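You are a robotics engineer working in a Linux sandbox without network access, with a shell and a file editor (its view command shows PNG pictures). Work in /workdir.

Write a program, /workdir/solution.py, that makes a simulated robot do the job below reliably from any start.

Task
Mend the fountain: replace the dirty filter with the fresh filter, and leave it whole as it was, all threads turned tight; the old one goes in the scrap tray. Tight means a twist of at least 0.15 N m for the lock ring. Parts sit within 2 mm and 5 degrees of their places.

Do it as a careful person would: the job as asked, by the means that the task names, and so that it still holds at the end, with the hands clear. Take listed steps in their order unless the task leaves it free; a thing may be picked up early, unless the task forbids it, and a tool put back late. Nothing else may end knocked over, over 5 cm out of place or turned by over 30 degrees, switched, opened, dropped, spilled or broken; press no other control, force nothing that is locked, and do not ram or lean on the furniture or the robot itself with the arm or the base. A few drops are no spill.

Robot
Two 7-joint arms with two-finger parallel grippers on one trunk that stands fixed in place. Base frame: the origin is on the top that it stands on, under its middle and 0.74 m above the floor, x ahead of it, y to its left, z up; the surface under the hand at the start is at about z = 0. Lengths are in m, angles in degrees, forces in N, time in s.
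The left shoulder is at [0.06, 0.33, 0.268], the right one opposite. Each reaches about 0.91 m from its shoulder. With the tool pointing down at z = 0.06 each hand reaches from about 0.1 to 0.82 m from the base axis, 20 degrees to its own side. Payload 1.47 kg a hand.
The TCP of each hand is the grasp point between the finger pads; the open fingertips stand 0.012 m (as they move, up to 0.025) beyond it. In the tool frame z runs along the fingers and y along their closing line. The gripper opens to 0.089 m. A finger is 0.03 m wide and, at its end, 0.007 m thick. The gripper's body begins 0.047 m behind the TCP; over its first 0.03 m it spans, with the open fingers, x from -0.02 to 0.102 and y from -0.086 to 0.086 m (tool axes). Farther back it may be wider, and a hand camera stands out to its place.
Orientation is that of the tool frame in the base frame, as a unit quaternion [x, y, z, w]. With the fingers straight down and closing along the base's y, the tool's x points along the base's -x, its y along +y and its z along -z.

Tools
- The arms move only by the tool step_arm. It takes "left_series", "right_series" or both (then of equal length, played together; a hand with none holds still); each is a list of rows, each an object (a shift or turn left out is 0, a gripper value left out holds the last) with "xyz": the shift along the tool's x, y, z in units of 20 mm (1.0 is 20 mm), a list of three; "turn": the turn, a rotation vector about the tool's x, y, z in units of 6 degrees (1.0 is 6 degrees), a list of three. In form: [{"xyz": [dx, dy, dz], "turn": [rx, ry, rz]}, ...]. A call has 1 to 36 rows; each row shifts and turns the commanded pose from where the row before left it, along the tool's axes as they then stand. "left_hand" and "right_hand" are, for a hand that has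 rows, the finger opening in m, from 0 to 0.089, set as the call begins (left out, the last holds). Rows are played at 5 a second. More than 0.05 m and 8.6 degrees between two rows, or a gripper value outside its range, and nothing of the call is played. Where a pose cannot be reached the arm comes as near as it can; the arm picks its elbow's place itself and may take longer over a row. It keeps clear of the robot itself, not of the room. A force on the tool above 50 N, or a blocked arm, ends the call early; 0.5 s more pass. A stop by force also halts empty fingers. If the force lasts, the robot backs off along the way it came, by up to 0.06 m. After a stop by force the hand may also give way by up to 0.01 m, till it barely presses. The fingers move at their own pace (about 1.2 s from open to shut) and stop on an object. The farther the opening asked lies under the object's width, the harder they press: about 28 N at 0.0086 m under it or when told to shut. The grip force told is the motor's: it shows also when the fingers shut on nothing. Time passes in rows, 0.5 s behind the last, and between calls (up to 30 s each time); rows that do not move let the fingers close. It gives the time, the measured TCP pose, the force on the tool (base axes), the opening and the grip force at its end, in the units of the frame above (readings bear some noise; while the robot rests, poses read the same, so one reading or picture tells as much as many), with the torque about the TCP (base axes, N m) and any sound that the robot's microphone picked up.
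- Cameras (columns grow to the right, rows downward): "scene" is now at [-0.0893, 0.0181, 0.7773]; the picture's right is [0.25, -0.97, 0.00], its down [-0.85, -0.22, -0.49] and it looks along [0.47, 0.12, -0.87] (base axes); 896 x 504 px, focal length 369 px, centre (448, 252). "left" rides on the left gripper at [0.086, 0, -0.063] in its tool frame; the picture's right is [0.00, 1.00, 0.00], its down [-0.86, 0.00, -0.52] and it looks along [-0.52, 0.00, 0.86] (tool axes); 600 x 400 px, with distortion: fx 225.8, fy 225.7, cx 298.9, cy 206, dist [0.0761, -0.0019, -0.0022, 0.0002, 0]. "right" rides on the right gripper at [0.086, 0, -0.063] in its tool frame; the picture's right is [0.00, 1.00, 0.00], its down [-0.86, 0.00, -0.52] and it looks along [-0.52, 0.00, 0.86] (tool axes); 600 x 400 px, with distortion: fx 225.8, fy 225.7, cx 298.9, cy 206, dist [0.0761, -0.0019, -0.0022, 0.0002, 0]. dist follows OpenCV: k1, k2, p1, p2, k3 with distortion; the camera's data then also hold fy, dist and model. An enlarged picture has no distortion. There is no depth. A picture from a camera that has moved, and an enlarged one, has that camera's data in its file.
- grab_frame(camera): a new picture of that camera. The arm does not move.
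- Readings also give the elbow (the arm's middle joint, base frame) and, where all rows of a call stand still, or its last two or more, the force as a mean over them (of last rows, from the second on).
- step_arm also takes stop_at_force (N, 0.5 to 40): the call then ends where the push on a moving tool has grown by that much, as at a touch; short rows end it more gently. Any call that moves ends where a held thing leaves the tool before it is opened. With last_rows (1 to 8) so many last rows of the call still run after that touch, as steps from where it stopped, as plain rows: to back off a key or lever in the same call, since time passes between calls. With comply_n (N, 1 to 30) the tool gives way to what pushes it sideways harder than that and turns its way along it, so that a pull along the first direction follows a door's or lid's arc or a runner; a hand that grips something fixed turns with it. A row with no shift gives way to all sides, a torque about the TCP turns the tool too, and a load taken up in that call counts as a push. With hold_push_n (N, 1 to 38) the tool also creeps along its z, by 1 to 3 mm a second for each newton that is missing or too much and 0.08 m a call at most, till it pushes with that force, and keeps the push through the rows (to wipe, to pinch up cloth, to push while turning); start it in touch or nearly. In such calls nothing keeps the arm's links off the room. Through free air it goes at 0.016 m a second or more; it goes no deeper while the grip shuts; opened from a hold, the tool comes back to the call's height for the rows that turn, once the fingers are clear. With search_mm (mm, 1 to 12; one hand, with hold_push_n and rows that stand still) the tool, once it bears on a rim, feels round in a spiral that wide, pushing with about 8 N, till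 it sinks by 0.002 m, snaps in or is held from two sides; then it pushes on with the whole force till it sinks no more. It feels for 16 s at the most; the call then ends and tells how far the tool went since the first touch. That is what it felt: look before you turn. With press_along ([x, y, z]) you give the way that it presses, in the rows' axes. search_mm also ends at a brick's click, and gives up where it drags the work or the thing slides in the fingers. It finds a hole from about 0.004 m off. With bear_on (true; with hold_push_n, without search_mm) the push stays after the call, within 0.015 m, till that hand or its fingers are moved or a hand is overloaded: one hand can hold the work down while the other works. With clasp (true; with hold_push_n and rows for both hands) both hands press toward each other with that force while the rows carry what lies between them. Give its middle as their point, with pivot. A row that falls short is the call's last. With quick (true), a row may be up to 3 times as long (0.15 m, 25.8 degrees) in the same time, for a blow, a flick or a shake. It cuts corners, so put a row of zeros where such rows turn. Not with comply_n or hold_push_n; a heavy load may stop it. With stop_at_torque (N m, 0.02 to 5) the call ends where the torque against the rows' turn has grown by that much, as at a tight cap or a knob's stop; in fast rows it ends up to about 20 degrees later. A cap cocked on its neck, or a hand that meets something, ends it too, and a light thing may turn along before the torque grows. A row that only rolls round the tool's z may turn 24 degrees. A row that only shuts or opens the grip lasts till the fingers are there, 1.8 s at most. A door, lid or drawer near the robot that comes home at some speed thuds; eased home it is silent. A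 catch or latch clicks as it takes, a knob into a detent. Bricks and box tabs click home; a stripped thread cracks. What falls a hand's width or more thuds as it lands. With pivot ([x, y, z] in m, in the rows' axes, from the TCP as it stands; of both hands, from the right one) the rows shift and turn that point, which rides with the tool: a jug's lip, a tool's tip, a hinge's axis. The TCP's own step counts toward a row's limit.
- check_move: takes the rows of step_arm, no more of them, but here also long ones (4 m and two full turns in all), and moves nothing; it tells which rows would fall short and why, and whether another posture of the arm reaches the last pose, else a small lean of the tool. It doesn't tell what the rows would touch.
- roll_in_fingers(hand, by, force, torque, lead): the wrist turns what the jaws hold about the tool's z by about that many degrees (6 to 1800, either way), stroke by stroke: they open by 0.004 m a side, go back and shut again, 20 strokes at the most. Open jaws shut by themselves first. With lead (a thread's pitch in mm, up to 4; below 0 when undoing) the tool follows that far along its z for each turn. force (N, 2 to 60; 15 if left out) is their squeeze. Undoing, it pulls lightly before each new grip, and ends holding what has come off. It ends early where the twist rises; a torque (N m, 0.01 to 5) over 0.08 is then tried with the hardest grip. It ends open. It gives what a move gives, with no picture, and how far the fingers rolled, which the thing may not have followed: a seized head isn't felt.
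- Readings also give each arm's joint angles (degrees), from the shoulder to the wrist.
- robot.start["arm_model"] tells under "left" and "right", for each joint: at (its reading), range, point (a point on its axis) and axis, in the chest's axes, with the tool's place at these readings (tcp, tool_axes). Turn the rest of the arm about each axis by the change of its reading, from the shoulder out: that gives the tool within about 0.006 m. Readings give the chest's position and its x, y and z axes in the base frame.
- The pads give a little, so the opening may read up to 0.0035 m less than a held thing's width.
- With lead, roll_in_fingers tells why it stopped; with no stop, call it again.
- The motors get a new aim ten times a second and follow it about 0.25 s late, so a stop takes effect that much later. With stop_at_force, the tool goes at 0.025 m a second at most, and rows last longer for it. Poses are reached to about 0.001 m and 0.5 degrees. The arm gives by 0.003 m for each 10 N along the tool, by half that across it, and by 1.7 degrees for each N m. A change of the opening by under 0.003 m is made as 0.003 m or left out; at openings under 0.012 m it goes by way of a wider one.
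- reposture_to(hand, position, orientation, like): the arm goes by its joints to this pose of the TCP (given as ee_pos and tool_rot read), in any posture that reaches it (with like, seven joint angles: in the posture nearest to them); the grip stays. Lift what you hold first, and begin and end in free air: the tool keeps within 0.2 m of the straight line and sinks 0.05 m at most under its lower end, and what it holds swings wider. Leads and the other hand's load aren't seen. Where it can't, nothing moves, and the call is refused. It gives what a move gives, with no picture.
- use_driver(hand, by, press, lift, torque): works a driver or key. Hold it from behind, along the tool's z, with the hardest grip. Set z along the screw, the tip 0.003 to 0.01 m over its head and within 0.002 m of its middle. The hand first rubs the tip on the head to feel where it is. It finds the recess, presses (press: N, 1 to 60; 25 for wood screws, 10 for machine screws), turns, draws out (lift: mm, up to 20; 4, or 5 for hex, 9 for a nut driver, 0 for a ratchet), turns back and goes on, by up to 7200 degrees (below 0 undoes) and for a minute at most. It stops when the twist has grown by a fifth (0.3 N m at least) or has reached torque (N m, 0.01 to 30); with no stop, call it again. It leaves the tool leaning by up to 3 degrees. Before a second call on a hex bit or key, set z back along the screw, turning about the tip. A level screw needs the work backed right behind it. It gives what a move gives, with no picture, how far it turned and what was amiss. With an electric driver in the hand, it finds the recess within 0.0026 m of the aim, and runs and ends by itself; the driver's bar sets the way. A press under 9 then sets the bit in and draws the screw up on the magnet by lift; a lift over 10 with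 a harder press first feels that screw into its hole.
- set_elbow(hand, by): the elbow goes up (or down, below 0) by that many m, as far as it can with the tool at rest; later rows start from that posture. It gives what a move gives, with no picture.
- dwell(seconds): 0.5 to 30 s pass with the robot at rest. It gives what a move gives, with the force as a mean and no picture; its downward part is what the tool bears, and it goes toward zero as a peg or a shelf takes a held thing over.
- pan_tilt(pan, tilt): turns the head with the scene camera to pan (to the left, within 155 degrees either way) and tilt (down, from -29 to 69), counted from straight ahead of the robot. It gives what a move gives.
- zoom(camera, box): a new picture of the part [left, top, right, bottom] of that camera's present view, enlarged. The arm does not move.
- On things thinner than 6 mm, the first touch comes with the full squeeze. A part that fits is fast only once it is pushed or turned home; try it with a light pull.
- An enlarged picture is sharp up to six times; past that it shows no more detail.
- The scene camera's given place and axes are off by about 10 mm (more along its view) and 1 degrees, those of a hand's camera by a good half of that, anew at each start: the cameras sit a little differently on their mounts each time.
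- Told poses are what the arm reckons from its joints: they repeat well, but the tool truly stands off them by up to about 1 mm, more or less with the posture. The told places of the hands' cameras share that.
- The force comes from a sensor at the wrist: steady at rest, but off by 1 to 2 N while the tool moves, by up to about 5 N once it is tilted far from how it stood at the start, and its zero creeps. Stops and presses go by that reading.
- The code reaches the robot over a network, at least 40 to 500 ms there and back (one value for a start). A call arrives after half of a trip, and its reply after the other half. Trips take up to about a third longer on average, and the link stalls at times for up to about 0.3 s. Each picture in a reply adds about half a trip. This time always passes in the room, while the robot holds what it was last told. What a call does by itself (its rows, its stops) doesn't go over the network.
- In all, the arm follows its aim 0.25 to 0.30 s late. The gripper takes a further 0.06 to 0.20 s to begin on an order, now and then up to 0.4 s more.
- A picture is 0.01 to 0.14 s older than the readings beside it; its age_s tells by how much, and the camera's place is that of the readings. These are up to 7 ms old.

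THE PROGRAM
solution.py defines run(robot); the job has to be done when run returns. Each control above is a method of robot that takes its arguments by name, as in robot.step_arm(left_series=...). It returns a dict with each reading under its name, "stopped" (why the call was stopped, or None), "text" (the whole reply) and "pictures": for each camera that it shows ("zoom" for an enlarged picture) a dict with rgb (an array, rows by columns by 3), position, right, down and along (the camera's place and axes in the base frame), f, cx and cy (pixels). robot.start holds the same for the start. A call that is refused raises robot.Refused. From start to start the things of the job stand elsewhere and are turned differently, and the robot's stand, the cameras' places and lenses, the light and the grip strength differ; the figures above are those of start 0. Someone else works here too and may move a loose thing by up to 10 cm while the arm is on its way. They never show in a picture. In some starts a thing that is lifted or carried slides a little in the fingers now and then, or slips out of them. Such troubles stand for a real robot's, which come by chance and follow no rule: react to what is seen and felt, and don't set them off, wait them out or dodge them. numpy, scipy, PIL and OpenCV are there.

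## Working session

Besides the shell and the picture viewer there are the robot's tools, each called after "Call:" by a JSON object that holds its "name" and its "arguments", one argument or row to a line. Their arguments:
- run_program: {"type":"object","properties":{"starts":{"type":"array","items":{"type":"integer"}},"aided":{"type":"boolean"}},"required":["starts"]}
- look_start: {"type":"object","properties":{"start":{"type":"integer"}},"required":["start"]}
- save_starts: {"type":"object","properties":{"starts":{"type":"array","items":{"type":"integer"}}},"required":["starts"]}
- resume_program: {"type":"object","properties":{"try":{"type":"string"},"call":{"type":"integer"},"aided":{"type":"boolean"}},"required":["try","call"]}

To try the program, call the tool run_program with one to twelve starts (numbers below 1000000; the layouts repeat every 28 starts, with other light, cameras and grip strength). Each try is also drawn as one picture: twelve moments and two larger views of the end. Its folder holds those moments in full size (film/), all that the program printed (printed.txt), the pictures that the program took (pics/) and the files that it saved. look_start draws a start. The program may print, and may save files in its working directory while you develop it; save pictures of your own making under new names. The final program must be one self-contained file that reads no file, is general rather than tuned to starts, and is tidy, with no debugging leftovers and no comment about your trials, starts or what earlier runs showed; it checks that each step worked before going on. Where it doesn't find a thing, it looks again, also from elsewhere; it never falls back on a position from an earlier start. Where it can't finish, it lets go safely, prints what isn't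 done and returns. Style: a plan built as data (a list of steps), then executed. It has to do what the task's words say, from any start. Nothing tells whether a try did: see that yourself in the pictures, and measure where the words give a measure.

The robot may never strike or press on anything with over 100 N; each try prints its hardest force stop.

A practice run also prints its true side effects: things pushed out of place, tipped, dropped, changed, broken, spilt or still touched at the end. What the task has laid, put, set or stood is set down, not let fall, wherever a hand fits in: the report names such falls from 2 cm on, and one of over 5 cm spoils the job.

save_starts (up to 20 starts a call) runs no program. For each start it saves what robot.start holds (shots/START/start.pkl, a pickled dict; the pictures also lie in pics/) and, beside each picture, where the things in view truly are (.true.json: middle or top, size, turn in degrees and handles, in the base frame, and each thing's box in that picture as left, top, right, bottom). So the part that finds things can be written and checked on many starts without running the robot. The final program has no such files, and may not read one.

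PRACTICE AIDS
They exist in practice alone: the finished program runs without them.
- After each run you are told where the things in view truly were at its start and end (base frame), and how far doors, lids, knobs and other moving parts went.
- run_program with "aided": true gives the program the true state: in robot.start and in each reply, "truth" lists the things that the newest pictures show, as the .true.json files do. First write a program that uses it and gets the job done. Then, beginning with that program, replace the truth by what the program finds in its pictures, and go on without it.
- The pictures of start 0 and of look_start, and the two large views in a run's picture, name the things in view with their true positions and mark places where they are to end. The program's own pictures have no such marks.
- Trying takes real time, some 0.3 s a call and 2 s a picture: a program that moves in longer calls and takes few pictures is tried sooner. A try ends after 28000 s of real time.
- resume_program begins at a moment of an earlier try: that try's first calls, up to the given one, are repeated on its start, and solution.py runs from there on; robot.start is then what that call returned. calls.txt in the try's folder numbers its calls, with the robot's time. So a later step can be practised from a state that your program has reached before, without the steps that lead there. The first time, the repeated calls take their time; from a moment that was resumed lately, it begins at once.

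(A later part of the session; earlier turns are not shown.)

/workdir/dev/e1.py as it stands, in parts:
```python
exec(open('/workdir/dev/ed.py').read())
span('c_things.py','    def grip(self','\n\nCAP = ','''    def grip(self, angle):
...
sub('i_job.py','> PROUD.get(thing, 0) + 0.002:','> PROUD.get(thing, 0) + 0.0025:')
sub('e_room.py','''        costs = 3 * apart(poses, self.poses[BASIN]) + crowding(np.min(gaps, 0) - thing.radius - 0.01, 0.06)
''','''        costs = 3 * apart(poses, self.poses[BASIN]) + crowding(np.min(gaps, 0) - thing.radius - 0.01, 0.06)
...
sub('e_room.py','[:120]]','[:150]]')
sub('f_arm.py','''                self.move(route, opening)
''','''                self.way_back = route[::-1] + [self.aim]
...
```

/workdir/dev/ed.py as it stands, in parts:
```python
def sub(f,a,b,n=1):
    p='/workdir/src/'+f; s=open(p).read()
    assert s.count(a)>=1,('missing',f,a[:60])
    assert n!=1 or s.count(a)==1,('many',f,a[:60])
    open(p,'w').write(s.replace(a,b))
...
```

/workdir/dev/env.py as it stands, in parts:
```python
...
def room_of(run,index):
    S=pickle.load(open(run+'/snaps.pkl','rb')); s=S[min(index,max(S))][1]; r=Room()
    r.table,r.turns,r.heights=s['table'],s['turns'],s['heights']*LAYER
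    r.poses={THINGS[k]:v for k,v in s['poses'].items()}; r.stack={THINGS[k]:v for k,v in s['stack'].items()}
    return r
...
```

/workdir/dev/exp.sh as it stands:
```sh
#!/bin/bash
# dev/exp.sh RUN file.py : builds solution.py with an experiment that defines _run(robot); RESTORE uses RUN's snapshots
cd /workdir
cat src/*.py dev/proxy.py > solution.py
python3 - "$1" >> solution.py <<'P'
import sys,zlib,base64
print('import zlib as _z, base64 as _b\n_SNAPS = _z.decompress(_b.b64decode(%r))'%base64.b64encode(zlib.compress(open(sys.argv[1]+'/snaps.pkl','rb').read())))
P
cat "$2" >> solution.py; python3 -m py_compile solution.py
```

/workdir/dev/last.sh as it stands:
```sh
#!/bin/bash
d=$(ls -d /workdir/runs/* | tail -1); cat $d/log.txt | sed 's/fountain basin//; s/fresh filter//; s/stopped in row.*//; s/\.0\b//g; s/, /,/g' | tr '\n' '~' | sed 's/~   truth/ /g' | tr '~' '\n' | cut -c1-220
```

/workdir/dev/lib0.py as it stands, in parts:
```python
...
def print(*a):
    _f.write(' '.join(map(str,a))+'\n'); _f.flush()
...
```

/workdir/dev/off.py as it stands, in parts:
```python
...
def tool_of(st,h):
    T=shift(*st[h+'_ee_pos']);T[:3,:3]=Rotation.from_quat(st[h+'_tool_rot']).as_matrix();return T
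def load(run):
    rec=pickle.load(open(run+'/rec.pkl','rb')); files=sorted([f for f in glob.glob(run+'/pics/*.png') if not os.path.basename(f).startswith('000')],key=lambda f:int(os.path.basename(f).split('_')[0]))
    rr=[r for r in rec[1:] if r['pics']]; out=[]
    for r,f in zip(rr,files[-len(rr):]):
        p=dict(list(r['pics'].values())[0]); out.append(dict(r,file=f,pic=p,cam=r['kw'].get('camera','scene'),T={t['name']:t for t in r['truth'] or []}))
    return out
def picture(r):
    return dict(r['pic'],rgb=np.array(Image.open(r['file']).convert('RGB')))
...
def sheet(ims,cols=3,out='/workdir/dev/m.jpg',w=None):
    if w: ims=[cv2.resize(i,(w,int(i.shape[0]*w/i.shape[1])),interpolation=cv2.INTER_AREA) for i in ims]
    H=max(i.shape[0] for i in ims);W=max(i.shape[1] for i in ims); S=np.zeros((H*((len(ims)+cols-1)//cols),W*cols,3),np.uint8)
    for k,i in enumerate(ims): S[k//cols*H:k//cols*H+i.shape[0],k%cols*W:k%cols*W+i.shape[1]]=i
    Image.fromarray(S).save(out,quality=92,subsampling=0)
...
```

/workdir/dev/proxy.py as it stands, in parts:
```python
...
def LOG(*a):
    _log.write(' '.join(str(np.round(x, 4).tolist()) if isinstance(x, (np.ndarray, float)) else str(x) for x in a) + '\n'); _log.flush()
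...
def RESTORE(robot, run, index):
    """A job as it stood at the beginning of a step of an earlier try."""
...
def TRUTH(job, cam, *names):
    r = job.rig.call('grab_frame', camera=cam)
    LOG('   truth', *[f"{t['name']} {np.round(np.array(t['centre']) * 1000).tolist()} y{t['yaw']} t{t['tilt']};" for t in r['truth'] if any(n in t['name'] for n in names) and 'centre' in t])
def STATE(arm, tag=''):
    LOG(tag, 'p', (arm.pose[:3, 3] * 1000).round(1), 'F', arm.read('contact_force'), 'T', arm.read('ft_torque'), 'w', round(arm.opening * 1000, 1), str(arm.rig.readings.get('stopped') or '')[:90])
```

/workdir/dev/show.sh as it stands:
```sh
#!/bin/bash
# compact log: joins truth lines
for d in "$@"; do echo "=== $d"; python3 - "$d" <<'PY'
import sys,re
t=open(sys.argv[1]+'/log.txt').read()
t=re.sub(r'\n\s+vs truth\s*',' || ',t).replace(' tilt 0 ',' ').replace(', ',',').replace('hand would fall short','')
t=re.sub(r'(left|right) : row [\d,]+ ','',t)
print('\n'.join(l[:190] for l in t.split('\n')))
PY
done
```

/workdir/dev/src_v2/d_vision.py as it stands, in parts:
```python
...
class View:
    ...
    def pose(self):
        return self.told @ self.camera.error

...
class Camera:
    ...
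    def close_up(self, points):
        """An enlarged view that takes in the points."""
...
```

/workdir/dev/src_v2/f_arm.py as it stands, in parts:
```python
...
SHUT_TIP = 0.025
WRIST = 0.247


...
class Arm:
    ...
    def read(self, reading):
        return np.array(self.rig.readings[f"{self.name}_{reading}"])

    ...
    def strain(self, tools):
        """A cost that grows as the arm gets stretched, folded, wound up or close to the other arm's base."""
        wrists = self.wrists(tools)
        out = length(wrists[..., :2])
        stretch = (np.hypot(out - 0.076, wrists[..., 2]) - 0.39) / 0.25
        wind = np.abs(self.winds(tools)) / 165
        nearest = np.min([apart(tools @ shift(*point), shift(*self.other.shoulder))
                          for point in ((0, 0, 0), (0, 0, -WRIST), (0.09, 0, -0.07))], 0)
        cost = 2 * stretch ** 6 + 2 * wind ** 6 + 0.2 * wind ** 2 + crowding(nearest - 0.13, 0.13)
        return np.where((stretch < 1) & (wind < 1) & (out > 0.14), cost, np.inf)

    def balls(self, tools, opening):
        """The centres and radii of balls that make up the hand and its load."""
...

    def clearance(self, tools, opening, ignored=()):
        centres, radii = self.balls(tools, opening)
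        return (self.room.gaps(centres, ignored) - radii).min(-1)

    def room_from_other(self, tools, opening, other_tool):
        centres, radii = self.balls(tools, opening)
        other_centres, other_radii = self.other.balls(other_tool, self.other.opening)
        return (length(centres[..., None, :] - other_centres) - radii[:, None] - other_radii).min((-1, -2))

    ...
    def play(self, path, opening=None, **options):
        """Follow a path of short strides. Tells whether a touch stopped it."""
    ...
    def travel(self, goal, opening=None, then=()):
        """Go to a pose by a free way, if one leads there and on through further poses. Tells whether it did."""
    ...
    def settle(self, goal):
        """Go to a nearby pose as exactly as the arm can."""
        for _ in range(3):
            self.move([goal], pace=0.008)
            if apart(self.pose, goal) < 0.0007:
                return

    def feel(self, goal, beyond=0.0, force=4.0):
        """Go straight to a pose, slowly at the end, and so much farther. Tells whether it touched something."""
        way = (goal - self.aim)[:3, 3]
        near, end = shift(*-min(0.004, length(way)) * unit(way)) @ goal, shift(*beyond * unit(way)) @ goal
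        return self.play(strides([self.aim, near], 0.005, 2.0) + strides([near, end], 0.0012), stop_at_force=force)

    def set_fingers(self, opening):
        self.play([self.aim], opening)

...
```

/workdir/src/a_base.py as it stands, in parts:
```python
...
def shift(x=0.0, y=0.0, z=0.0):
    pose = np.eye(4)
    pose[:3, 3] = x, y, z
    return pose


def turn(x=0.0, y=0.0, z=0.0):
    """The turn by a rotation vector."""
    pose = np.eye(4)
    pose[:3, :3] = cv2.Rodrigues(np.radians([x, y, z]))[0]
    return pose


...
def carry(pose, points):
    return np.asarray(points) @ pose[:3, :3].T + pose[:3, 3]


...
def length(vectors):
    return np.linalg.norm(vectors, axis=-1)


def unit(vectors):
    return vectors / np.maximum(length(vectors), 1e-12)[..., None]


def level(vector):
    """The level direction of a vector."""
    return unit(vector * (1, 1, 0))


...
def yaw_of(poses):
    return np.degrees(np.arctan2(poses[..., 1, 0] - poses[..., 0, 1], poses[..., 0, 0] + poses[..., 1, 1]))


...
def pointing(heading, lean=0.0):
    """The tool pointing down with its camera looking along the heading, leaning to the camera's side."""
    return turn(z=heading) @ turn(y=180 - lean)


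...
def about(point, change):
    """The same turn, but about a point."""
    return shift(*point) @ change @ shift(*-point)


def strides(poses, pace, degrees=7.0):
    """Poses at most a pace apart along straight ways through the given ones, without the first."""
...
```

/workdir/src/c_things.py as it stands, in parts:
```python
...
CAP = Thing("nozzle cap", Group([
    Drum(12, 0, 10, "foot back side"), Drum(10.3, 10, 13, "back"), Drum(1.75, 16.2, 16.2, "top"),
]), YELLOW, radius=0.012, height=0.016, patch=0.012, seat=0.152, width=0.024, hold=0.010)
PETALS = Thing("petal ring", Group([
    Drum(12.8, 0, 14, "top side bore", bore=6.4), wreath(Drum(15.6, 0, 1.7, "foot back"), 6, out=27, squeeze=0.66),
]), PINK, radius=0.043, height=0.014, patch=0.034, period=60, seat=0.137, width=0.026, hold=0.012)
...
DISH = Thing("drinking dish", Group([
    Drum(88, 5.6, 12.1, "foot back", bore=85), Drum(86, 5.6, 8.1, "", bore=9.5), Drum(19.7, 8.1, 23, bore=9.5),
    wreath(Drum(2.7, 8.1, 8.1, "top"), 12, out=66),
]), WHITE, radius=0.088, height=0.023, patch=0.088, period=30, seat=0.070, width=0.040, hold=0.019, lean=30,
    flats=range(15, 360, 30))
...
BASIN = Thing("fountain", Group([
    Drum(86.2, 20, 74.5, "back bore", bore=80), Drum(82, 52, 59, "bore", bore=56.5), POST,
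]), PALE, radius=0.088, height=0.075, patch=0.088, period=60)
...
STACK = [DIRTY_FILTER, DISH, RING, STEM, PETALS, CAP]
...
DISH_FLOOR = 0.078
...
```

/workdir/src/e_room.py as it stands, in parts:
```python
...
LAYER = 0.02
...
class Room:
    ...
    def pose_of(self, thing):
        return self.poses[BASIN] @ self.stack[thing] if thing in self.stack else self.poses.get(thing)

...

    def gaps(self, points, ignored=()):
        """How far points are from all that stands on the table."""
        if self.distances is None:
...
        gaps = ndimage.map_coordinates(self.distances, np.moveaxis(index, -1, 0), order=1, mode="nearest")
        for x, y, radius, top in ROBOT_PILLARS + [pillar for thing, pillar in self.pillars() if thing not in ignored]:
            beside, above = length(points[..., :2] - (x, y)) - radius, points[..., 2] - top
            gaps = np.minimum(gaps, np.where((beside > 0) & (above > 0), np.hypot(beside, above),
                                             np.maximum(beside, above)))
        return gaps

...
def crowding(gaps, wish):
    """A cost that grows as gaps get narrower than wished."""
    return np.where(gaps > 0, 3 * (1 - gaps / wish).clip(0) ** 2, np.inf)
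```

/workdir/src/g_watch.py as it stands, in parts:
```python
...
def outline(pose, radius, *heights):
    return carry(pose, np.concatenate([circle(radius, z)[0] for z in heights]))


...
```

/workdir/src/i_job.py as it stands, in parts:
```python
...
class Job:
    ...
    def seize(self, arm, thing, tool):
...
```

Call:
{"name": "run_program", "arguments": {
  "starts": [26,4,21,10,13],
  "aided": true
}}

```text
start 26: the program ran to its end; ended at 969 s after 388 calls; force stops 0; side effects: none; picture: runs/027_start26/film.png
truly, at the start (base frame, m): fountain basin middle [0.083, 0.174, 0.072], turned -98.0 degrees; drinking dish middle [0.083, 0.174, 0.074], turned -98.0 degrees; fresh filter middle [0.158, -0.093, 0.004], turned -88.0 degrees; flower stem middle [0.083, 0.174, 0.114], turned -98.0 degrees; petal ring middle [0.083, 0.174, 0.136], turned -98.0 degrees; nozzle cap middle [0.083, 0.174, 0.153], turned -98.0 degrees; scrap top [0.298, 0.384, -0.003], turned -91.0 degrees; steel cat dish middle [0.604, -0.281, 0.014], turned -91.0 degrees; clay flowerpot middle [0.376, 0.633, 0.045], turned -91.0 degrees; clay flowerpot middle [0.614, 0.479, 0.056], turned -91.0 degrees; scrap tray middle [0.298, 0.384, 0.004], turned -91.0 degrees; steel cat dish middle [0.342, -0.417, 0.014], turned -91.0 degrees
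truly, at the end (base frame, m): fountain basin middle [0.083, 0.175, 0.072], turned -98.0 degrees; drinking dish middle [0.082, 0.175, 0.074], turned -68.0 degrees; fresh filter middle [0.083, 0.175, 0.056], turned -98.0 degrees; flower stem middle [0.082, 0.175, 0.114], turned -97.0 degrees; petal ring middle [0.083, 0.174, 0.136], turned -97.0 degrees; lock ring middle [0.083, 0.175, 0.093], turned -166.0 degrees; nozzle cap middle [0.083, 0.175, 0.153], turned -83.0 degrees; dirty filter middle [0.3, 0.384, 0.008], turned -31.0 degrees; scrap top [0.298, 0.384, -0.003], turned -91.0 degrees; steel cat dish middle [0.342, -0.417, 0.014], turned -91.0 degrees
The fountain is whole again with the fresh filter, and the dirty one lies in the scrap tray.

start 4: the program ran to its end; ended at 262 s after 159 calls; force stops 0; side effects: none; picture: runs/027_start4/film.png
truly, at the start (base frame, m): fountain basin middle [0.27, -0.171, 0.079], turned -124.0 degrees; drinking dish middle [0.27, -0.171, 0.081], turned -124.0 degrees; fresh filter middle [0.245, -0.281, 0.008], turned -101.0 degrees; flower stem middle [0.271, -0.167, 0.121], turned -126.0 degrees; petal ring middle [0.271, -0.166, 0.143], turned -127.0 degrees; lock ring middle [0.27, -0.17, 0.099], turned -124.0 degrees; nozzle cap middle [0.271, -0.165, 0.16], turned -124.0 degrees; scrap top [0.222, 0.118, -0.001], turned 68.0 degrees; steel cat dish middle [0.392, -0.462, 0.016], turned -78.0 degrees; fountain leaflet middle [0.496, 0.148, 0.127], turned -86.0 degrees
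truly, at the end (base frame, m): fountain basin middle [0.27, -0.171, 0.079], turned -124.0 degrees; drinking dish middle [0.27, -0.171, 0.081], turned -124.0 degrees; fresh filter middle [0.245, -0.281, 0.008], turned -101.0 degrees; flower stem middle [0.271, -0.167, 0.121], turned -126.0 degrees; petal ring middle [0.271, -0.166, 0.143], turned -127.0 degrees; nozzle cap middle [0.271, -0.165, 0.16], turned -124.0 degrees; scrap top [0.222, 0.118, -0.001], turned 68.0 degrees; clay flowerpot middle [0.199, 0.57, 0.047], turned -78.0 degrees; clay flowerpot middle [0.464, 0.472, 0.058], turned -78.0 degrees; steel cat dish middle [0.392, -0.462, 0.016], turned -78.0 degrees
free the fresh filter if the fountain stands on it: the fresh filter is not to be seen
free the fresh filter if the fountain stands on it: the fresh filter is not to be seen
free the fresh filter if the fountain stands on it: the fresh filter is not to be seen
Not done: free the fresh filter if the fountain stands on it; find the fresh filter; pull off the nozzle cap; take off the petal ring; take off the flower stem; unscrew the lock ring; take off the drinking dish; put the dirty filter in the scrap tray; put in the fresh filter; put back the drinking dish; put back the lock ring; tighten the lock ring; put back the flower stem; put back the petal ring; put back the nozzle cap; press the nozzle cap home; take the hands clear

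start 21: the program ran to its end; ended at 893 s after 378 calls; force stops 0; side effects: none; picture: runs/027_start21/film.png
truly, at the start (base frame, m): fountain basin middle [0.275, -0.196, 0.078], turned -127.0 degrees; drinking dish middle [0.275, -0.195, 0.08], turned -127.0 degrees; fresh filter middle [0.247, -0.317, 0.006], turned -104.0 degrees; flower stem middle [0.275, -0.193, 0.12], turned -127.0 degrees; petal ring middle [0.275, -0.192, 0.142], turned -127.0 degrees; lock ring middle [0.275, -0.194, 0.098], turned -127.0 degrees; nozzle cap middle [0.276, -0.191, 0.158], turned -127.0 degrees; dirty filter middle [0.275, -0.197, 0.061], turned -127.0 degrees; scrap top [0.248, 0.2, -0.002], turned -80.0 degrees; steel cat dish middle [0.44, -0.579, 0.015], turned -80.0 degrees; fountain leaflet middle [0.57, -0.041, 0.126], turned -80.0 degrees; steel cat dish middle [0.672, -0.396, 0.015], turned -80.0 degrees
truly, at the end (base frame, m): fountain basin middle [0.275, -0.201, 0.074], turned -126.0 degrees; drinking dish middle [0.275, -0.202, 0.075], turned -127.0 degrees; fresh filter middle [0.275, -0.201, 0.057], turned -66.0 degrees; flower stem middle [0.274, -0.201, 0.116], turned -129.0 degrees; petal ring middle [0.275, -0.201, 0.138], turned -129.0 degrees; lock ring middle [0.275, -0.201, 0.094], turned 106.0 degrees; nozzle cap middle [0.275, -0.201, 0.154], turned -127.0 degrees; dirty filter middle [0.248, 0.201, 0.009], turned 175.0 degrees; scrap top [0.248, 0.2, -0.002], turned -80.0 degrees; clay flowerpot middle [0.279, 0.459, 0.046], turned -80.0 degrees; steel cat dish middle [0.44, -0.579, 0.015], turned -80.0 degrees
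The fountain is whole again with the fresh filter, and the dirty one lies in the scrap tray.

start 10: the program ran to its end; ended at 308 s after 111 calls; force stops 0; side effects: none; picture: runs/027_start10/film.png
truly, at the start (base frame, m): fountain basin middle [0.158, -0.599, 0.093], turned -93.0 degrees; drinking dish middle [0.158, -0.598, 0.094], turned -93.0 degrees; fresh filter middle [0.145, -0.658, 0.01], turned -47.0 degrees; flower stem middle [0.16, -0.589, 0.134], turned -93.0 degrees; petal ring middle [0.161, -0.584, 0.155], turned -92.0 degrees; lock ring middle [0.159, -0.594, 0.112], turned -93.0 degrees; nozzle cap middle [0.162, -0.582, 0.171], turned -93.0 degrees; scrap top [-0.092, -0.14, 0.003], turned -57.0 degrees; fountain leaflet middle [0.255, -0.176, 0.131], turned -49.0 degrees; clay flowerpot middle [0.119, 0.114, 0.062], turned -57.0 degrees; steel cat dish middle [0.387, -0.783, 0.02], turned -57.0 degrees
truly, at the end (base frame, m): fountain basin middle [0.169, -0.542, 0.079], turned -94.0 degrees; drinking dish middle [0.169, -0.542, 0.08], turned -94.0 degrees; fresh filter middle [0.114, -0.708, 0.01], turned -47.0 degrees; flower stem middle [0.169, -0.542, 0.121], turned -93.0 degrees; petal ring middle [0.169, -0.542, 0.143], turned -96.0 degrees; lock ring middle [0.169, -0.542, 0.099], turned -94.0 degrees; nozzle cap middle [0.169, -0.542, 0.159], turned -94.0 degrees; dirty filter middle [0.169, -0.542, 0.062], turned -94.0 degrees; scrap top [-0.092, -0.14, 0.003], turned -57.0 degrees; steel cat dish middle [0.387, -0.783, 0.02], turned -57.0 degrees
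pull off the nozzle cap: the right arm did not get through
pull off the nozzle cap: the left arm did not get through
pull off the nozzle cap: the dish is not felt where it is seen
Not done: pull off the nozzle cap; take off the petal ring; take off the flower stem; unscrew the lock ring; take off the drinking dish; put the dirty filter in the scrap tray; put in the fresh filter; put back the drinking dish; put back the lock ring; tighten the lock ring; put back the flower stem; put back the petal ring; put back the nozzle cap; press the nozzle cap home; take the hands clear

start 13: the program ran to its end; ended at 244 s after 101 calls; force stops 0; side effects: none; picture: runs/027_start13/film.png
truly, at the start (base frame, m): fountain basin middle [0.254, -0.282, 0.084], turned -112.0 degrees; drinking dish middle [0.254, -0.282, 0.085], turned -112.0 degrees; fresh filter middle [0.218, -0.335, 0.001], turned -76.0 degrees; flower stem middle [0.259, -0.274, 0.125], turned -111.0 degrees; petal ring middle [0.261, -0.27, 0.146], turned -111.0 degrees; lock ring middle [0.256, -0.278, 0.103], turned -112.0 degrees; nozzle cap middle [0.263, -0.268, 0.162], turned -112.0 degrees; dirty filter middle [0.252, -0.285, 0.067], turned -112.0 degrees; scrap top [0.276, 0.216, -0.006], turned -94.0 degrees; fountain leaflet middle [0.565, -0.094, 0.123], turned -97.0 degrees; steel cat dish middle [0.268, -0.586, 0.012], turned -94.0 degrees; steel cat dish middle [0.538, -0.467, 0.012], turned -94.0 degrees
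truly, at the end (base frame, m): fountain basin middle [0.168, -0.153, 0.082], turned -110.0 degrees; drinking dish middle [0.168, -0.153, 0.084], turned -110.0 degrees; fresh filter middle [0.148, -0.225, 0.001], turned -70.0 degrees; flower stem middle [0.169, -0.146, 0.124], turned -110.0 degrees; petal ring middle [0.17, -0.14, 0.145], turned -111.0 degrees; lock ring middle [0.168, -0.149, 0.102], turned -110.0 degrees; nozzle cap middle [0.171, -0.138, 0.161], turned -110.0 degrees; scrap top [0.276, 0.216, -0.006], turned -94.0 degrees; steel cat dish middle [0.268, -0.586, 0.012], turned -94.0 degrees; clay flowerpot middle [0.37, 0.459, 0.043], turned -94.0 degrees
free the fresh filter if the fountain stands on it: the fountain does not stand level
free the fresh filter if the fountain stands on it: the fountain does not stand level
free the fresh filter if the fountain stands on it: the right arm did not get through
Not done: free the fresh filter if the fountain stands on it; find the fresh filter; pull off the nozzle cap; take off the petal ring; take off the flower stem; unscrew the lock ring; take off the drinking dish; put the dirty filter in the scrap tray; put in the fresh filter; put back the drinking dish; put back the lock ring; tighten the lock ring; put back the flower stem; put back the petal ring; put back the nozzle cap; press the nozzle cap home; take the hands clear
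```

```bash
cd /workdir && for s in 4 13 10; do dev/show.sh runs/027_start$s | sed -n '/3 free/,$p' | grep -v "^  search\|^real" | head -26 | cut -c1-170; echo; done; grep -h rolled runs/027_start26/log.txt
```

```text
[55] t=105.4 3 free the fresh filter if the fountain stands on it
  holds fresh filter [('r',5.1,101)] 2
  measure fresh filter 0.51 True || [-0.7,2.9,-1.8] 0 tilt 3 [58]
  measure fresh filter 0.5 True || [-0.6,2.6,-1.5] 0 tilt 3 [60]
  measure fresh filter 0.15 True || [178.0,-222.3,-2.5] -24 tilt 3 [64]
  measure fresh filter 0.23 True || [-184.6,598.0,-2.4] -9 tilt 3 [66]
  measure fresh filter 0.24 True || [-199.0,607.6,-2.5] -15 tilt 3 [70]
  measure fresh filter 0.24 True || [-181.1,617.1,-2.5] 0 tilt 3 [74]
  measure fresh filter 0.13 True || [402.1,53.6,-2.4] -21 tilt 3 [78]
  measure fresh filter 0.29 True || [146.4,-183.2,-2.0] -7 tilt 3 [82]
  measure fresh filter 0.2 True || [-192.3,-45.0,-2.5] -28 tilt 3 [86]
TROUBLE [88] the fresh filter is not to be seen 
  holds fresh filter [('r',5.6,101)] 2
  measure fresh filter 0.5 True || [-0.9,2.9,-1.9] 0 tilt 3 [93]
  measure fresh filter 0.51 True || [-0.6,2.5,-1.5] 0 tilt 3 [95]
  measure fresh filter 0.15 True || [182.6,-218.8,-2.5] -23 tilt 3 [99]
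  measure fresh filter 0.21 True || [-177.2,598.3,-2.3] -11 tilt 3 [101]
  measure fresh filter 0.25 True || [-195.7,609.2,-2.5] -16 tilt 3 [105]
  measure fresh filter 0.24 True || [-190.7,617.4,-2.4] 6 tilt 3 [109]
  measure fresh filter 0.15 True || [-175.4,-43.6,-2.4] -29 tilt 3 [113]
  measure fresh filter 0.29 True || [146.4,-183.2,-2.0] 10 tilt 3 [117]
  measure fresh filter 0.23 True || [383.4,4.3,-2.4] 4 tilt 3 [121]
TROUBLE [123] the fresh filter is not to be seen 
  holds fresh filter [('r',5.6,101)] 2
  measure fresh filter 0.52 True || [-0.5,2.8,-1.7] 1 tilt 3 [128]
  measure fresh filter 0.51 True || [-0.6,2.5,-1.5] 1 tilt 3 [130]

[53] t=106.1 3 free the fresh filter if the fountain stands on it
  wheelings [inf,inf,inf,inf,inf,inf,inf,inf,inf,inf,inf,inf,inf,inf,inf,inf,inf,inf,inf,10.7,6.1,inf,inf,inf,inf,3.4]
  edge 0.0247
  sight right 0.21 [0.1999,-0.211,-0.0051] 11.5 || [-7.9,22.2,-9.7] -23 tilt 12 [64]
  sight scene 0.86 [0.2093,-0.2353,0.0012] 12.1 || [2.0,-1.4,-3.6] 0 tilt 12 [68]
TROUBLE [68] the fountain does not stand level 
  wheelings [inf,inf,inf,inf,inf,inf,inf,inf,inf,inf,inf,inf,inf,inf,inf,inf,inf,inf,inf,inf,inf,inf,9.2,6.5,4.1,3.8]
  edge 0.0283
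  sight right 0.21 [0.1561,-0.1502,-0.0043] 11.3 || [-9.3,18.2,-7.9] -17 tilt 11 [81]
  sight scene 0.82 [0.167,-0.1698,0.0004] 11.2 || [1.9,-1.5,-3.1] 0 tilt 11 [86]
TROUBLE [86] the fountain does not stand level 
  wheelings [inf,inf,inf,inf,inf,inf,inf,inf,inf,inf,inf,inf,inf,inf,inf,inf,inf,inf,inf,inf,inf,inf,9.6,inf,inf,inf]
  edge -0.0008
TROUBLE [95] the right arm did not get through 


[38] t=75.5 3 free the fresh filter if the fountain stands on it
  wheelings [inf,inf,inf,inf,inf,inf,inf,inf,inf,inf,inf,inf,inf,inf,inf,inf,inf,2.2,0.3,0.0,0.1,0.3,0.6,1.2,inf,inf]
  edge 0.0349
  sight right 0.77 [0.1695,-0.5416,0.0038] 3.4 || [0.6,-0.0,0.6] 0 tilt 4 [49]
  holds fresh filter [('r',1.9,71)] 2
  measure fresh filter 0.66 True || [0.2,1.2,-0.1] 0 tilt 1 [52]
  seized 0.0329 [-0.4,-1.0,0.5] [-2.7,-0.7,2.7]
  sight right 0.69 [0.1692,-0.5407,-0.0009] 0.3 || [0.0,0.9,0.1] 0 [61]
[61] t=150.6 4 find the fresh filter
[61] t=150.6 5 pull off the nozzle cap
  holds nozzle cap [('r',1.0,116)] 22
  fountain 0.73 || [0.1,0.1,0.5] 0 [64] || [0.1,0.1,0.5] 0 [64]
  on post nozzle cap 0.92 True [0.1,-0.0,-0.2] 0.1 || [0.2,0.1,0.3]  [64]
  helper 161 [-0.2334,-0.6675,-0.7071] [54.2,51.3,31.7,78.4,12.2,19.0,37.9]
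  holding [-1.5,9.7,17.3]
  fountain 0.7 || [0.2,0.1,0.5] 0 [71] || [0.1,-0.0,0.5] 0 [71]
  on post nozzle cap 0.93 True [0.1,-0.0,-0.1] 0.1 || [0.2,0.0,0.4]  [71]
  STOPPED [72] stopped in row 1 (left hand): the arm was blocked (forearm on something outside); the commanded pose is now the measured one
TROUBLE [72] the right arm did not get through 
  holds nozzle cap [('r',0.7,116)] 22
  fountain 0.73 || [0.1,0.2,0.2] 0 [83] || [0.1,0.0,0.2] 0 [83]
  on post nozzle cap 0.94 True [0.1,-0.0,-0.1] 0.1 || [0.2,0.1,0.1]  [83]
TROUBLE [86] the left arm did not get through 
  holds nozzle cap [('r',0.7,116)] 22
  fountain 0.73 || [-0.1,0.2,0.3] 0 [96] || [-0.1,0.0,0.3] 0 [96]
  on post nozzle cap 0.92 True [0.1,-0.0,-0.1] 0.1 || [0.0,0.1,0.2]  [96]

  rolled 8 it has come off its thread and is still held -120.0 [0.3, 0.1, 9.6]
  rolled 9 the twist at the wrist rose to the torque asked for 1.0 [-0.1, 0.1, -4.5]
```

```bash
cd /workdir && ls runs/027_start10/film runs/027_start13/film | tr '\n' ' '; python3 dev/rec.py runs/027_start13 54 64 basin fresh | cut -c1-200;  python3 - <<'E'
exec(open('/workdir/dev/env.py').read())
rec=pickle.load(open('runs/027_start10/rec.pkl','rb'))
for n in (67,70,72): print(n,{k[5:]:v for k,v in rec[n]['state'].items() if k in('left_ee_pos','left_elbow','left_joint angles')})
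f=sorted(glob.glob('runs/027_start10/film/*.png'))
R={r['n']:r for r in load('runs/027_start13')}; Q={r['n']:r for r in load('runs/027_start4')}
sheet([np.array(Image.open(f[6]).convert('RGB')),picture(R[64])['rgb'],picture(Q[58])['rgb']],3,w=600)
E
```

```text
runs/027_start10/film: 00_0s.png 01_16s.png 02_36s.png 03_55s.png 04_76s.png 05_96s.png 06_128s.png 07_151s.png 08_180s.png 09_226s.png 10_271s.png 11_308s.png  runs/027_start13/film: 00_0s.png 01_15s.png 02_31s.png 03_54s.png 04_80s.png 05_93s.png 06_118s.png 07_137s.png 08_163s.png 09_202s.png 10_216s.png 11_244s.png 55 step_ r series=8 hand=0.056 p 305.7,-405.0,148.5 z -0.24,0.43,-0.87 yaw 119.3 F 0.3,0.0,-0.1 T -0.01,0.05,0.02 w56.1  
56 step_ r series=28 force=4.0 p 306.2,-404.6,29.4 z -0.24,0.43,-0.87 yaw 119.2 F 0.3,0.1,0.2 T -0.03,0.04,0.03 w56.1  
57 step_ r series=32 force=3.0 p 294.1,-382.9,29.3 z -0.24,0.43,-0.87 yaw 119.2 F 0.5,-0.4,0.0 T 0.01,0.03,-0.01 w56.1 in row 17 : the force on the tool change 
58 step_ r series=36 p 263.5,-327.7,40.4 z -0.23,0.43,-0.87 yaw 119.1 F 2.5,-6.3,-2.8 T -0.07,-0.07,0.02 w56.1  
59 step_ r series=7 p 257.0,-315.8,40.0 z -0.24,0.43,-0.87 yaw 119.1 F 2.4,-6.1,-2.3 T -0.09,-0.11,0.00 w56.4  
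60 step_ r series=6 force=12.0 p 258.3,-316.2,29.4 z -0.23,0.43,-0.87 yaw 118.6 F 3.7,-5.4,1.3 T -0.05,-0.02,-0.18 w56.4  
61 step_ r series=11 force=16.0 p 272.7,-344.8,27.7 z -0.24,0.43,-0.87 yaw 119.2 F 0.3,0.0,0.2 T -0.03,0.04,0.02 w56.1  
62 step_ r series=34 p 272.9,-345.2,227.0 z -0.24,0.43,-0.87 yaw 119.2 F 0.1,-0.1,-0.1 T 0.00,0.03,-0.01 w56.1  
63 grab_ r basin 215.0,-219.0,83.0 y-109.0 t12 filter 182.0,-277.0,1.0 y-72.0 t0
64 zoom r basin 215.0,-219.0,83.0 y-109.0 t12 filter 182.0,-277.0,1.0 y-72.0 t0
67 {'ee_pos': [0.2053, -0.4386, 0.153], 'joint angles': [54.2, 51.3, 31.7, 78.4, 12.2, 19.0, 37.9], 'elbow': [0.188, 0.106, 0.4158]}
70 {'ee_pos': [0.1947, -0.4763, 0.0976], 'joint angles': [50.7, 71.3, 46.7, 64.2, -26.1, 19.2, 58.6], 'elbow': [0.2139, 0.082, 0.328]}
72 {'ee_pos': [0.1956, -0.4811, 0.102], 'joint angles': [51.3, 71.7, 46.6, 63.1, -25.6, 18.4, 57.4], 'elbow': [0.2113, 0.08, 0.326]}
```

View /workdir/dev/m.jpg

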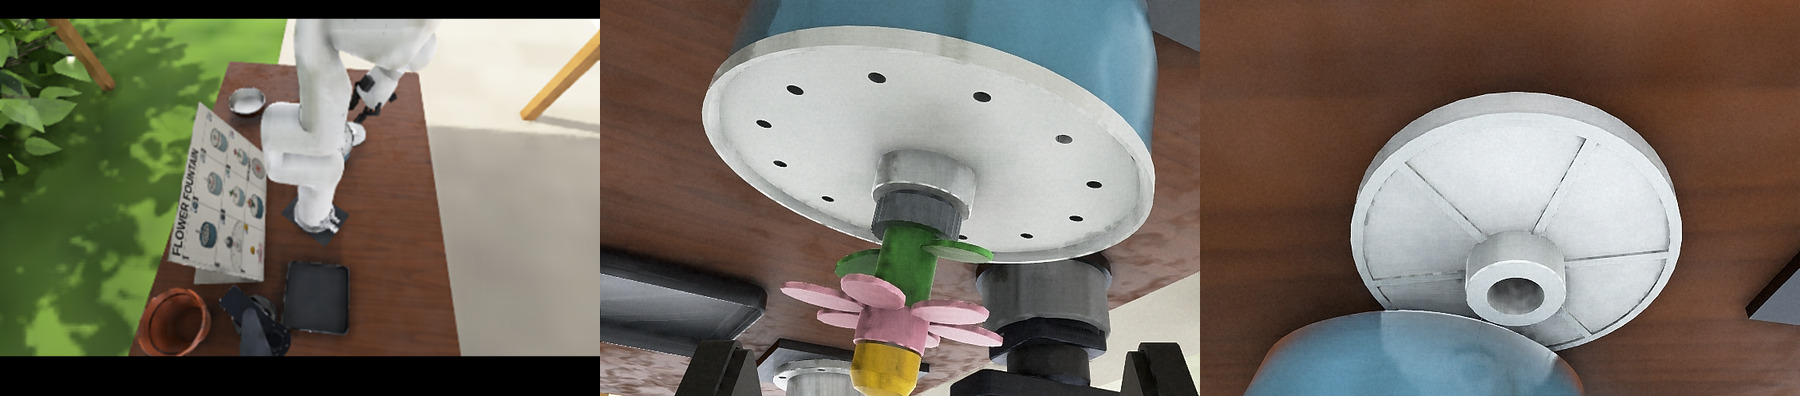

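```bash
cd /workdir && python3 - <<'E'
exec(open('dev/ed.py').read())
span('e_room.py','    def gaps(self, points','        for x, y, radius, top in ROBOT','''    def clutter_gaps(self, points):
        """How far points are from all that is not part of the job."""
        if self.distances is None:
            free = np.arange(0.0, 0.5, LAYER) > np.where(self.heights > 0, self.heights + 0.001, -1)[..., None]
            self.distances = ndimage.distance_transform_edt(free, sampling=(0.01, 0.01, LAYER))
        index = (points - self.cells[0, 0] - (0, 0, self.table)) / (0.01, 0.01, LAYER)
        return ndimage.map_coordinates(self.distances, np.moveaxis(index, -1, 0), order=1, mode="nearest")

    def gaps(self, points, ignored=()):
        """How far points are from all that stands on the table."""
        gaps = self.clutter_gaps(points)
''')
sub('f_arm.py','''    def clearance(self, tools, opening, ignored=()):
        centres, radii = self.balls(tools, opening)
        return (self.room.gaps(centres, ignored) - radii).min(-1)
''','''    def forearms(self, tools):
        """Points along the forearm, with the elbow up."""
        wrists, axes = self.wrists(tools), tools[..., :3, 2]
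        ends = wrists - WRIST_OFFSET * unit(np.cross(axes, np.cross(level(wrists), axes)))
        span = length(ends)[..., None]
        along = ((UPPER_ARM ** 2 - FOREARM ** 2 + span ** 2) / (2 * span)).clip(-UPPER_ARM, UPPER_ARM)
        upward = unit(np.cross(ends, np.cross((0, 0, 1), ends)))
        elbows = along * unit(ends) + np.sqrt(UPPER_ARM ** 2 - along ** 2) * upward
        return self.shoulder + np.linspace(elbows, ends, 6, axis=-2)

    def clearance(self, tools, opening, ignored=()):
        centres, radii = self.balls(tools, opening)
        return np.minimum((self.room.gaps(centres, ignored) - radii).min(-1),
                          self.room.clutter_gaps(self.forearms(tools)).min(-1) - 0.045)
''')
sub('f_arm.py','out - 0.076','out - WRIST_OFFSET')
sub('f_arm.py','''WRIST = 0.247
''','''WRIST = 0.247           # behind the TCP
WRIST_OFFSET = 0.076    # of the forearm's end from the tool's axis
UPPER_ARM = 0.298
FOREARM = 0.351
''')
E
python3 - <<'E'
exec(open('/workdir/dev/env.py').read())
def fake_arms(run,index,n):
    room=room_of(run,index); rec=pickle.load(open(run+'/rec.pkl','rb'))
    pic=dict(f=1,cx=0,cy=0,rgb=np.zeros((2,2,3)),right=[1,0,0],down=[0,1,0],along=[0,0,1],position=[0,0,0])
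    rob=type('R',(),dict(start=dict(rec[n]['state'],pictures={k:pic for k in('scene','left','right')})))()
    job=Job(rob); job.room.__dict__.update(room.__dict__); return job,rec
import inspect
open('/workdir/dev/env.py','a').write('''def fake_job(run,index,n):
    room=room_of(run,index); rec=pickle.load(open(run+'/rec.pkl','rb'))
    pic=dict(f=1,cx=0,cy=0,rgb=np.zeros((2,2,3)),right=[1,0,0],down=[0,1,0],along=[0,0,1],position=[0,0,0])
    rob=type('R',(),dict(start=dict(rec[n]['state'],pictures={k:pic for k in('scene','left','right')})))()
    job=Job(rob); job.room.__dict__.update(room.__dict__); return job,rec
''')
for run in sorted(glob.glob('runs/02[17]_*')):
    job,rec=fake_arms(run,5,0); E=[];G=[]
    for r in rec:
        if r['name']=='step_arm':
            for arm in job.arms:
                T=tool_of(r['state'],arm.name); f=arm.forearms(T[None])[0]; e=r['state'][arm.name+'_elbow']
                E.append([*(f[0]-e),e[2]]); G.append(job.room.clutter_gaps(f).min()-.045)
    E=np.array(E); k=E[:,3].argmin(); print(run[-7:],'lowest elbow',E[k].round(3)*1000,'min gap',round(min(G),3))
job,rec=fake_arms('runs/027_start10',5,64); helper=job.arms[0]; basin=job.room.poses[BASIN]; beside=shift(z=-.033)@job.arms[1].pose
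for r in(.057,.072):
  for lean in (25,35,45,55):
    P=[(a,roll) for a in range(0,360,5) for roll in (0,90,-90,180)]
    tools=np.array([basin@turn(z=a)@shift(-r,0,DISH_FLOOR)@turn(y=-lean)@pointing(roll)@shift(z=-SHUT_TIP) for a,roll in P])
    fg=job.room.clutter_gaps(helper.forearms(tools)).min(-1)-.045; c=helper.clearance(tools,0.,[BASIN,DISH]); s=helper.strain(tools)
    cost=s+crowding(np.minimum(c+.02,helper.room_from_other(tools,0.,beside)),.05); k=cost.argmin()
    print(r,lean,P[k],round(cost[k],1),'fore',round(fg[k],3),'clear',round(c[k],3),helper.forearms(tools)[k,0]*1000)
E
```

```text
_start0 lowest elbow [ 229. -135.  160.  404.] min gap 0.066
start11 lowest elbow [ 45.  10.   3. 436.] min gap 0.033
start12 lowest elbow [-235.   75.   92.  410.] min gap 0.07
start20 lowest elbow [105. 276. 103. 418.] min gap 0.028
start23 lowest elbow [137. 198.  84. 402.] min gap 0.107
start24 lowest elbow [ 54. 153.  33. 418.] min gap 0.061
start26 lowest elbow [191. 129.  53. 376.] min gap 0.07
start27 lowest elbow [ 112. -253.   90.  430.] min gap 0.047
_start6 lowest elbow [147. 205.  94. 396.] min gap 0.068
_start7 lowest elbow [-40.  15.   9. 377.] min gap 0.047
_start8 lowest elbow [  0.   1.   0. 448.] min gap 0.052
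_start9 lowest elbow [  7.  52.   2. 400.] min gap 0.026
start10 lowest elbow [-91. -27.  51. 318.] min gap -0.01
start13 lowest elbow [ 112. -253.   90.  430.] min gap 0.025
start21 lowest elbow [-19. -76.   5. 439.] min gap 0.041
start26 lowest elbow [-260.   66.  157.  242.] min gap 0.05
_start4 lowest elbow [ -15. -110.   12.  426.] min gap 0.075
0.057 25 (0, 0) inf fore -0.032 clear -0.032 [ 43.68  33.39 291.71]
0.057 35 (225, -90) 3.4 fore -0.0 clear -0.0 [128.22  52.24 351.65]
0.057 45 (225, -90) 2.8 fore -0.006 clear -0.006 [130.81  59.6  371.32]
0.057 55 (0, 0) inf fore -0.045 clear -0.045 [  9.18  36.39 263.96]
0.072 25 (230, -90) 4.4 fore 0.005 clear 0.005 [120.78  47.92 342.44]
0.072 35 (225, -90) 2.4 fore 0.009 clear 0.009 [129.8   59.66 372.14]
0.072 45 (230, -90) 2.2 fore 0.004 clear 0.004 [124.3   67.78 394.14]
0.072 55 (225, -90) 3.5 fore -0.014 clear -0.014 [135.35  66.58 385.2 ]
```

```bash
cd /workdir && cat > dev/x.py <<'E'
def _run(robot):
    job = RESTORE(robot, None, 5); room = job.room; helper, arm = job.arms
    tool = shift(z=room.table + 0.180 - arm.aim[2, 3]) @ arm.aim; basin = room.poses[BASIN]
    for a in (230, 235, 240, 245, 250, 255):
        t = shift(*basin[:3, 3]) @ turn(z=yaw_of(basin) + a) @ shift(-0.072, 0, DISH_FLOOR) @ turn(y=-42) @ pointing(-90) @ shift(z=-SHUT_TIP)
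        if helper.travel(shift(z=0.02) @ t @ shift(z=-0.05), 0.0, then=[t]): break
    LOG(a, t[:3, 2], helper.read('elbow'))
    LOG(helper.feel(shift(z=0.012) @ t), helper.feel(t, beyond=0.008), helper.read('elbow'), job.rig.readings['stopped'])
    helper.play([helper.aim] * 8, hold_push_n=24, bear_on=True, press_along=(-t[2, :3]).tolist()); STATE(helper); LOG(helper.read('elbow'))
    job.seize(arm, CAP, tool)
    for k in range(7):
        arm.play(strides([arm.aim, shift(z=0.0015) @ arm.aim], 0.0015)); LOG(arm.pose[2, 3], arm.read('contact_force'), helper.read('contact_force'))
E
dev/exp.sh runs/027_start10 dev/x.py
```

```text
(no output)
```

Call:
{"name": "resume_program", "arguments": {
  "try": "027_start10",
  "call": 64
}}

```text
start 10: the program ran to its end; ended at 199 s after 16 calls; force stops 0; side effects: ff eye is still touched; ff cover is still touched; picture: runs/028_start10/film.png
truly, at the start (base frame, m): fountain basin middle [0.158, -0.599, 0.093], turned -93.0 degrees; drinking dish middle [0.158, -0.598, 0.094], turned -93.0 degrees; fresh filter middle [0.145, -0.658, 0.01], turned -47.0 degrees; flower stem middle [0.16, -0.589, 0.134], turned -93.0 degrees; petal ring middle [0.161, -0.584, 0.155], turned -92.0 degrees; lock ring middle [0.159, -0.594, 0.112], turned -93.0 degrees; nozzle cap middle [0.162, -0.582, 0.171], turned -93.0 degrees; scrap top [-0.092, -0.14, 0.003], turned -57.0 degrees; fountain leaflet middle [0.255, -0.176, 0.131], turned -49.0 degrees; clay flowerpot middle [0.119, 0.114, 0.062], turned -57.0 degrees; steel cat dish middle [0.387, -0.783, 0.02], turned -57.0 degrees
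truly, at the end (base frame, m): fountain basin middle [0.168, -0.542, 0.079], turned -95.0 degrees; drinking dish middle [0.168, -0.542, 0.08], turned -94.0 degrees; fresh filter middle [0.114, -0.708, 0.01], turned -47.0 degrees; flower stem middle [0.168, -0.542, 0.121], turned -94.0 degrees; petal ring middle [0.169, -0.542, 0.143], turned -97.0 degrees; lock ring middle [0.168, -0.542, 0.099], turned -94.0 degrees; nozzle cap middle [0.169, -0.542, 0.169], turned -95.0 degrees; scrap top [-0.092, -0.14, 0.003], turned -57.0 degrees; fountain leaflet middle [0.273, -0.161, 0.131], turned -50.0 degrees; steel cat dish middle [0.53, -0.525, 0.02], turned -57.0 degrees; steel cat dish middle [0.387, -0.783, 0.02], turned -57.0 degrees; scrap tray middle [-0.092, -0.14, 0.01], turned -57.0 degrees
```

```bash
cd /workdir && dev/last.sh
```

```text
230 [-0.1649,-0.6485,-0.7431] [0.1911,0.1171,0.4288]
True True [0.2239,0.0949,0.35] 
 p [191.9,-452.9,98.4] F [-2.3,17.1,24.3] T [0.12,0.15,-0.1] w 0 
[0.2261,0.096,0.3491]
  seized 0.0237 [-1,0,0.8] [-2.7,-1.8,0.7]
0.1797 [0.6,-1.9,-2.4] [-1.8,16.1,24]
0.1797 [-1.5,-4.9,-5.5] [-2.2,16.2,24.1]
0.1798 [2.3,-5.1,-9.9] [-1.7,15.7,24.1]
0.1798 [0.3,-8,-11.9] [-1.8,15.9,24.2]
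0.1801 [0.3,-6.5,-14.6] [-2.5,15.9,25.3]
  HEARD pop [15]
0.1887 [0.1,-0.3,0.1] [-2.4,13.3,24.3]
0.1895 [-0.1,-0.4,0.3] [-2.3,13,23.9]
real 79 cpu 1 {'check_move': [1,1],'step_arm': [15,78.1]}
```

```bash
cd /workdir && cat > dev/x.py <<'E'
def _run(robot):
    job = RESTORE(robot, None, 5); room = job.room; helper, arm = job.arms
    petals = room.pose_of(PETALS)
    frames = np.array([petals @ turn(z=a) for a in range(30, 360, 60)])
    tools = frames @ shift(0.018, 0, 0.002) @ pointing(0, -45) @ shift(0.015, 0, -SHUT_TIP)
    costs = arm.strain(tools) + crowding(arm.clearance(tools, 0.036, [BASIN, *STACK]), 0.04); LOG(costs)
    tool, frame = tools[costs.argmin()], frames[costs.argmin()]
    LOG(arm.travel(shift(z=0.04) @ tool, 0.034, then=[tool])); arm.settle(shift(z=0.02) @ tool)
    LOG(arm.feel(tool, beyond=0.006, force=2.0), (arm.pose - tool)[:3, 3] * 1000); STATE(arm)
    arm.set_fingers(0.0); STATE(arm, 'shut'); arm.camera.close_up(outline(petals, 0.05, 0, 0.03))
    G = carry(petals, (0, 0, 0.0225)); start = arm.aim
    for k in range(1, 8):
        d = np.radians(3 * k); lift = 0.018 * np.sin(d) + 0.0205 * (np.cos(d) - 1)
        arm.play(strides([arm.aim, shift(z=lift) @ about(G, turn(*3 * k * frame[:3, 1])) @ start], 0.0015, 1.0)); STATE(arm); TRUTH(job, 'right', 'cap', 'petal')
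E
dev/exp.sh runs/027_start10 dev/x.py
```

```text
(no output)
```

Call:
{"name": "resume_program", "arguments": {
  "try": "027_start10",
  "call": 64,
  "aided": true
}}

```text
start 10: the program ran to its end; ended at 188 s after 20 calls; force stops 0; side effects: ff petals is still touched; ff eye is still touched; picture: runs/029_start10/film.png
truly, at the start (base frame, m): fountain basin middle [0.158, -0.599, 0.093], turned -93.0 degrees; drinking dish middle [0.158, -0.598, 0.094], turned -93.0 degrees; fresh filter middle [0.145, -0.658, 0.01], turned -47.0 degrees; flower stem middle [0.16, -0.589, 0.134], turned -93.0 degrees; petal ring middle [0.161, -0.584, 0.155], turned -92.0 degrees; lock ring middle [0.159, -0.594, 0.112], turned -93.0 degrees; nozzle cap middle [0.162, -0.582, 0.171], turned -93.0 degrees; scrap top [-0.092, -0.14, 0.003], turned -57.0 degrees; fountain leaflet middle [0.255, -0.176, 0.131], turned -49.0 degrees; clay flowerpot middle [0.119, 0.114, 0.062], turned -57.0 degrees; steel cat dish middle [0.387, -0.783, 0.02], turned -57.0 degrees
truly, at the end (base frame, m): fountain basin middle [0.169, -0.541, 0.079], turned -94.0 degrees; drinking dish middle [0.169, -0.541, 0.08], turned -94.0 degrees; fresh filter middle [0.114, -0.708, 0.01], turned -47.0 degrees; flower stem middle [0.169, -0.541, 0.121], turned -94.0 degrees; petal ring middle [0.169, -0.541, 0.144], turned -96.0 degrees; lock ring middle [0.169, -0.541, 0.099], turned -94.0 degrees; nozzle cap middle [0.167, -0.543, 0.164], turned -93.0 degrees; scrap top [-0.092, -0.14, 0.003], turned -57.0 degrees; steel cat dish middle [0.387, -0.783, 0.02], turned -57.0 degrees; fountain leaflet middle [0.255, -0.176, 0.131], turned -49.0 degrees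; steel cat dish middle [0.53, -0.525, 0.02], turned -57.0 degrees
```

```bash
cd /workdir && dev/last.sh
```

```text
[1.3019,inf,1.5677,1.1284,inf,1.2079]
True
True [-0.19,-0.2049,-0.0965]
 p [154.9,-561.6,166.1] F [-1.1,1.3,1.5] T [-0.2,-0.08,-0.18] w 34 
shut p [154.9,-561.9,166.5] F [-0.9,1.1,1.5] T [-0.21,-0.11,-0.21] w 23.7 
  HEARD pop [7]
 p [154.4,-561.8,166.4] F [0.5,0.2,2.9] T [-0.13,-0.13,-0.24] w 23.7   petal ring [169,-541,143] y-96 t0; nozzle cap [168,-541,161] y-94 t2;
 p [154.3,-562.2,165.7] F [-1.1,1.1,1] T [-0.18,-0.09,-0.25] w 23.7   petal ring [169,-541,143] y-96 t1; nozzle cap [168,-542,161] y-94 t5;
 p [154,-562.6,165.3] F [-1.3,-1.5,1] T [-0.21,-0.02,-0.23] w 23.7   petal ring [169,-541,143] y-96 t0; nozzle cap [168,-542,162] y-94 t8;
 p [154,-563.3,164.2] F [-1.3,-1.5,1.1] T [-0.25,-0.03,-0.29] w 23.7   petal ring [169,-541,144] y-96 t5; nozzle cap [168,-542,162] y-94 t11;
 p [153.4,-563.6,163.8] F [-1.9,-1.7,1.1] T [-0.23,-0.04,-0.32] w 23.7   petal ring [169,-541,143] y-96 t3; nozzle cap [168,-542,163] y-93 t13;
 p [153.2,-563.9,162.7] F [-4.4,-3.1,3.3] T [-0.2,-0.05,-0.33] w 23.7   petal ring [169,-541,144] y-96 t6; nozzle cap [167,-543,163] y-93 t17;
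 p [153.1,-564.2,162.1] F [-4,-2.3,3.8] T [-0.18,0,-0.26] w 23.7   petal ring [169,-541,144] y-96 t6; nozzle cap [167,-543,164] y-93 t19;
real 56 cpu 1 {'check_move': [1,0.4],'step_arm': [11,44.2],'zoom': [1,1.6],'grab_frame': [7,10]}
```

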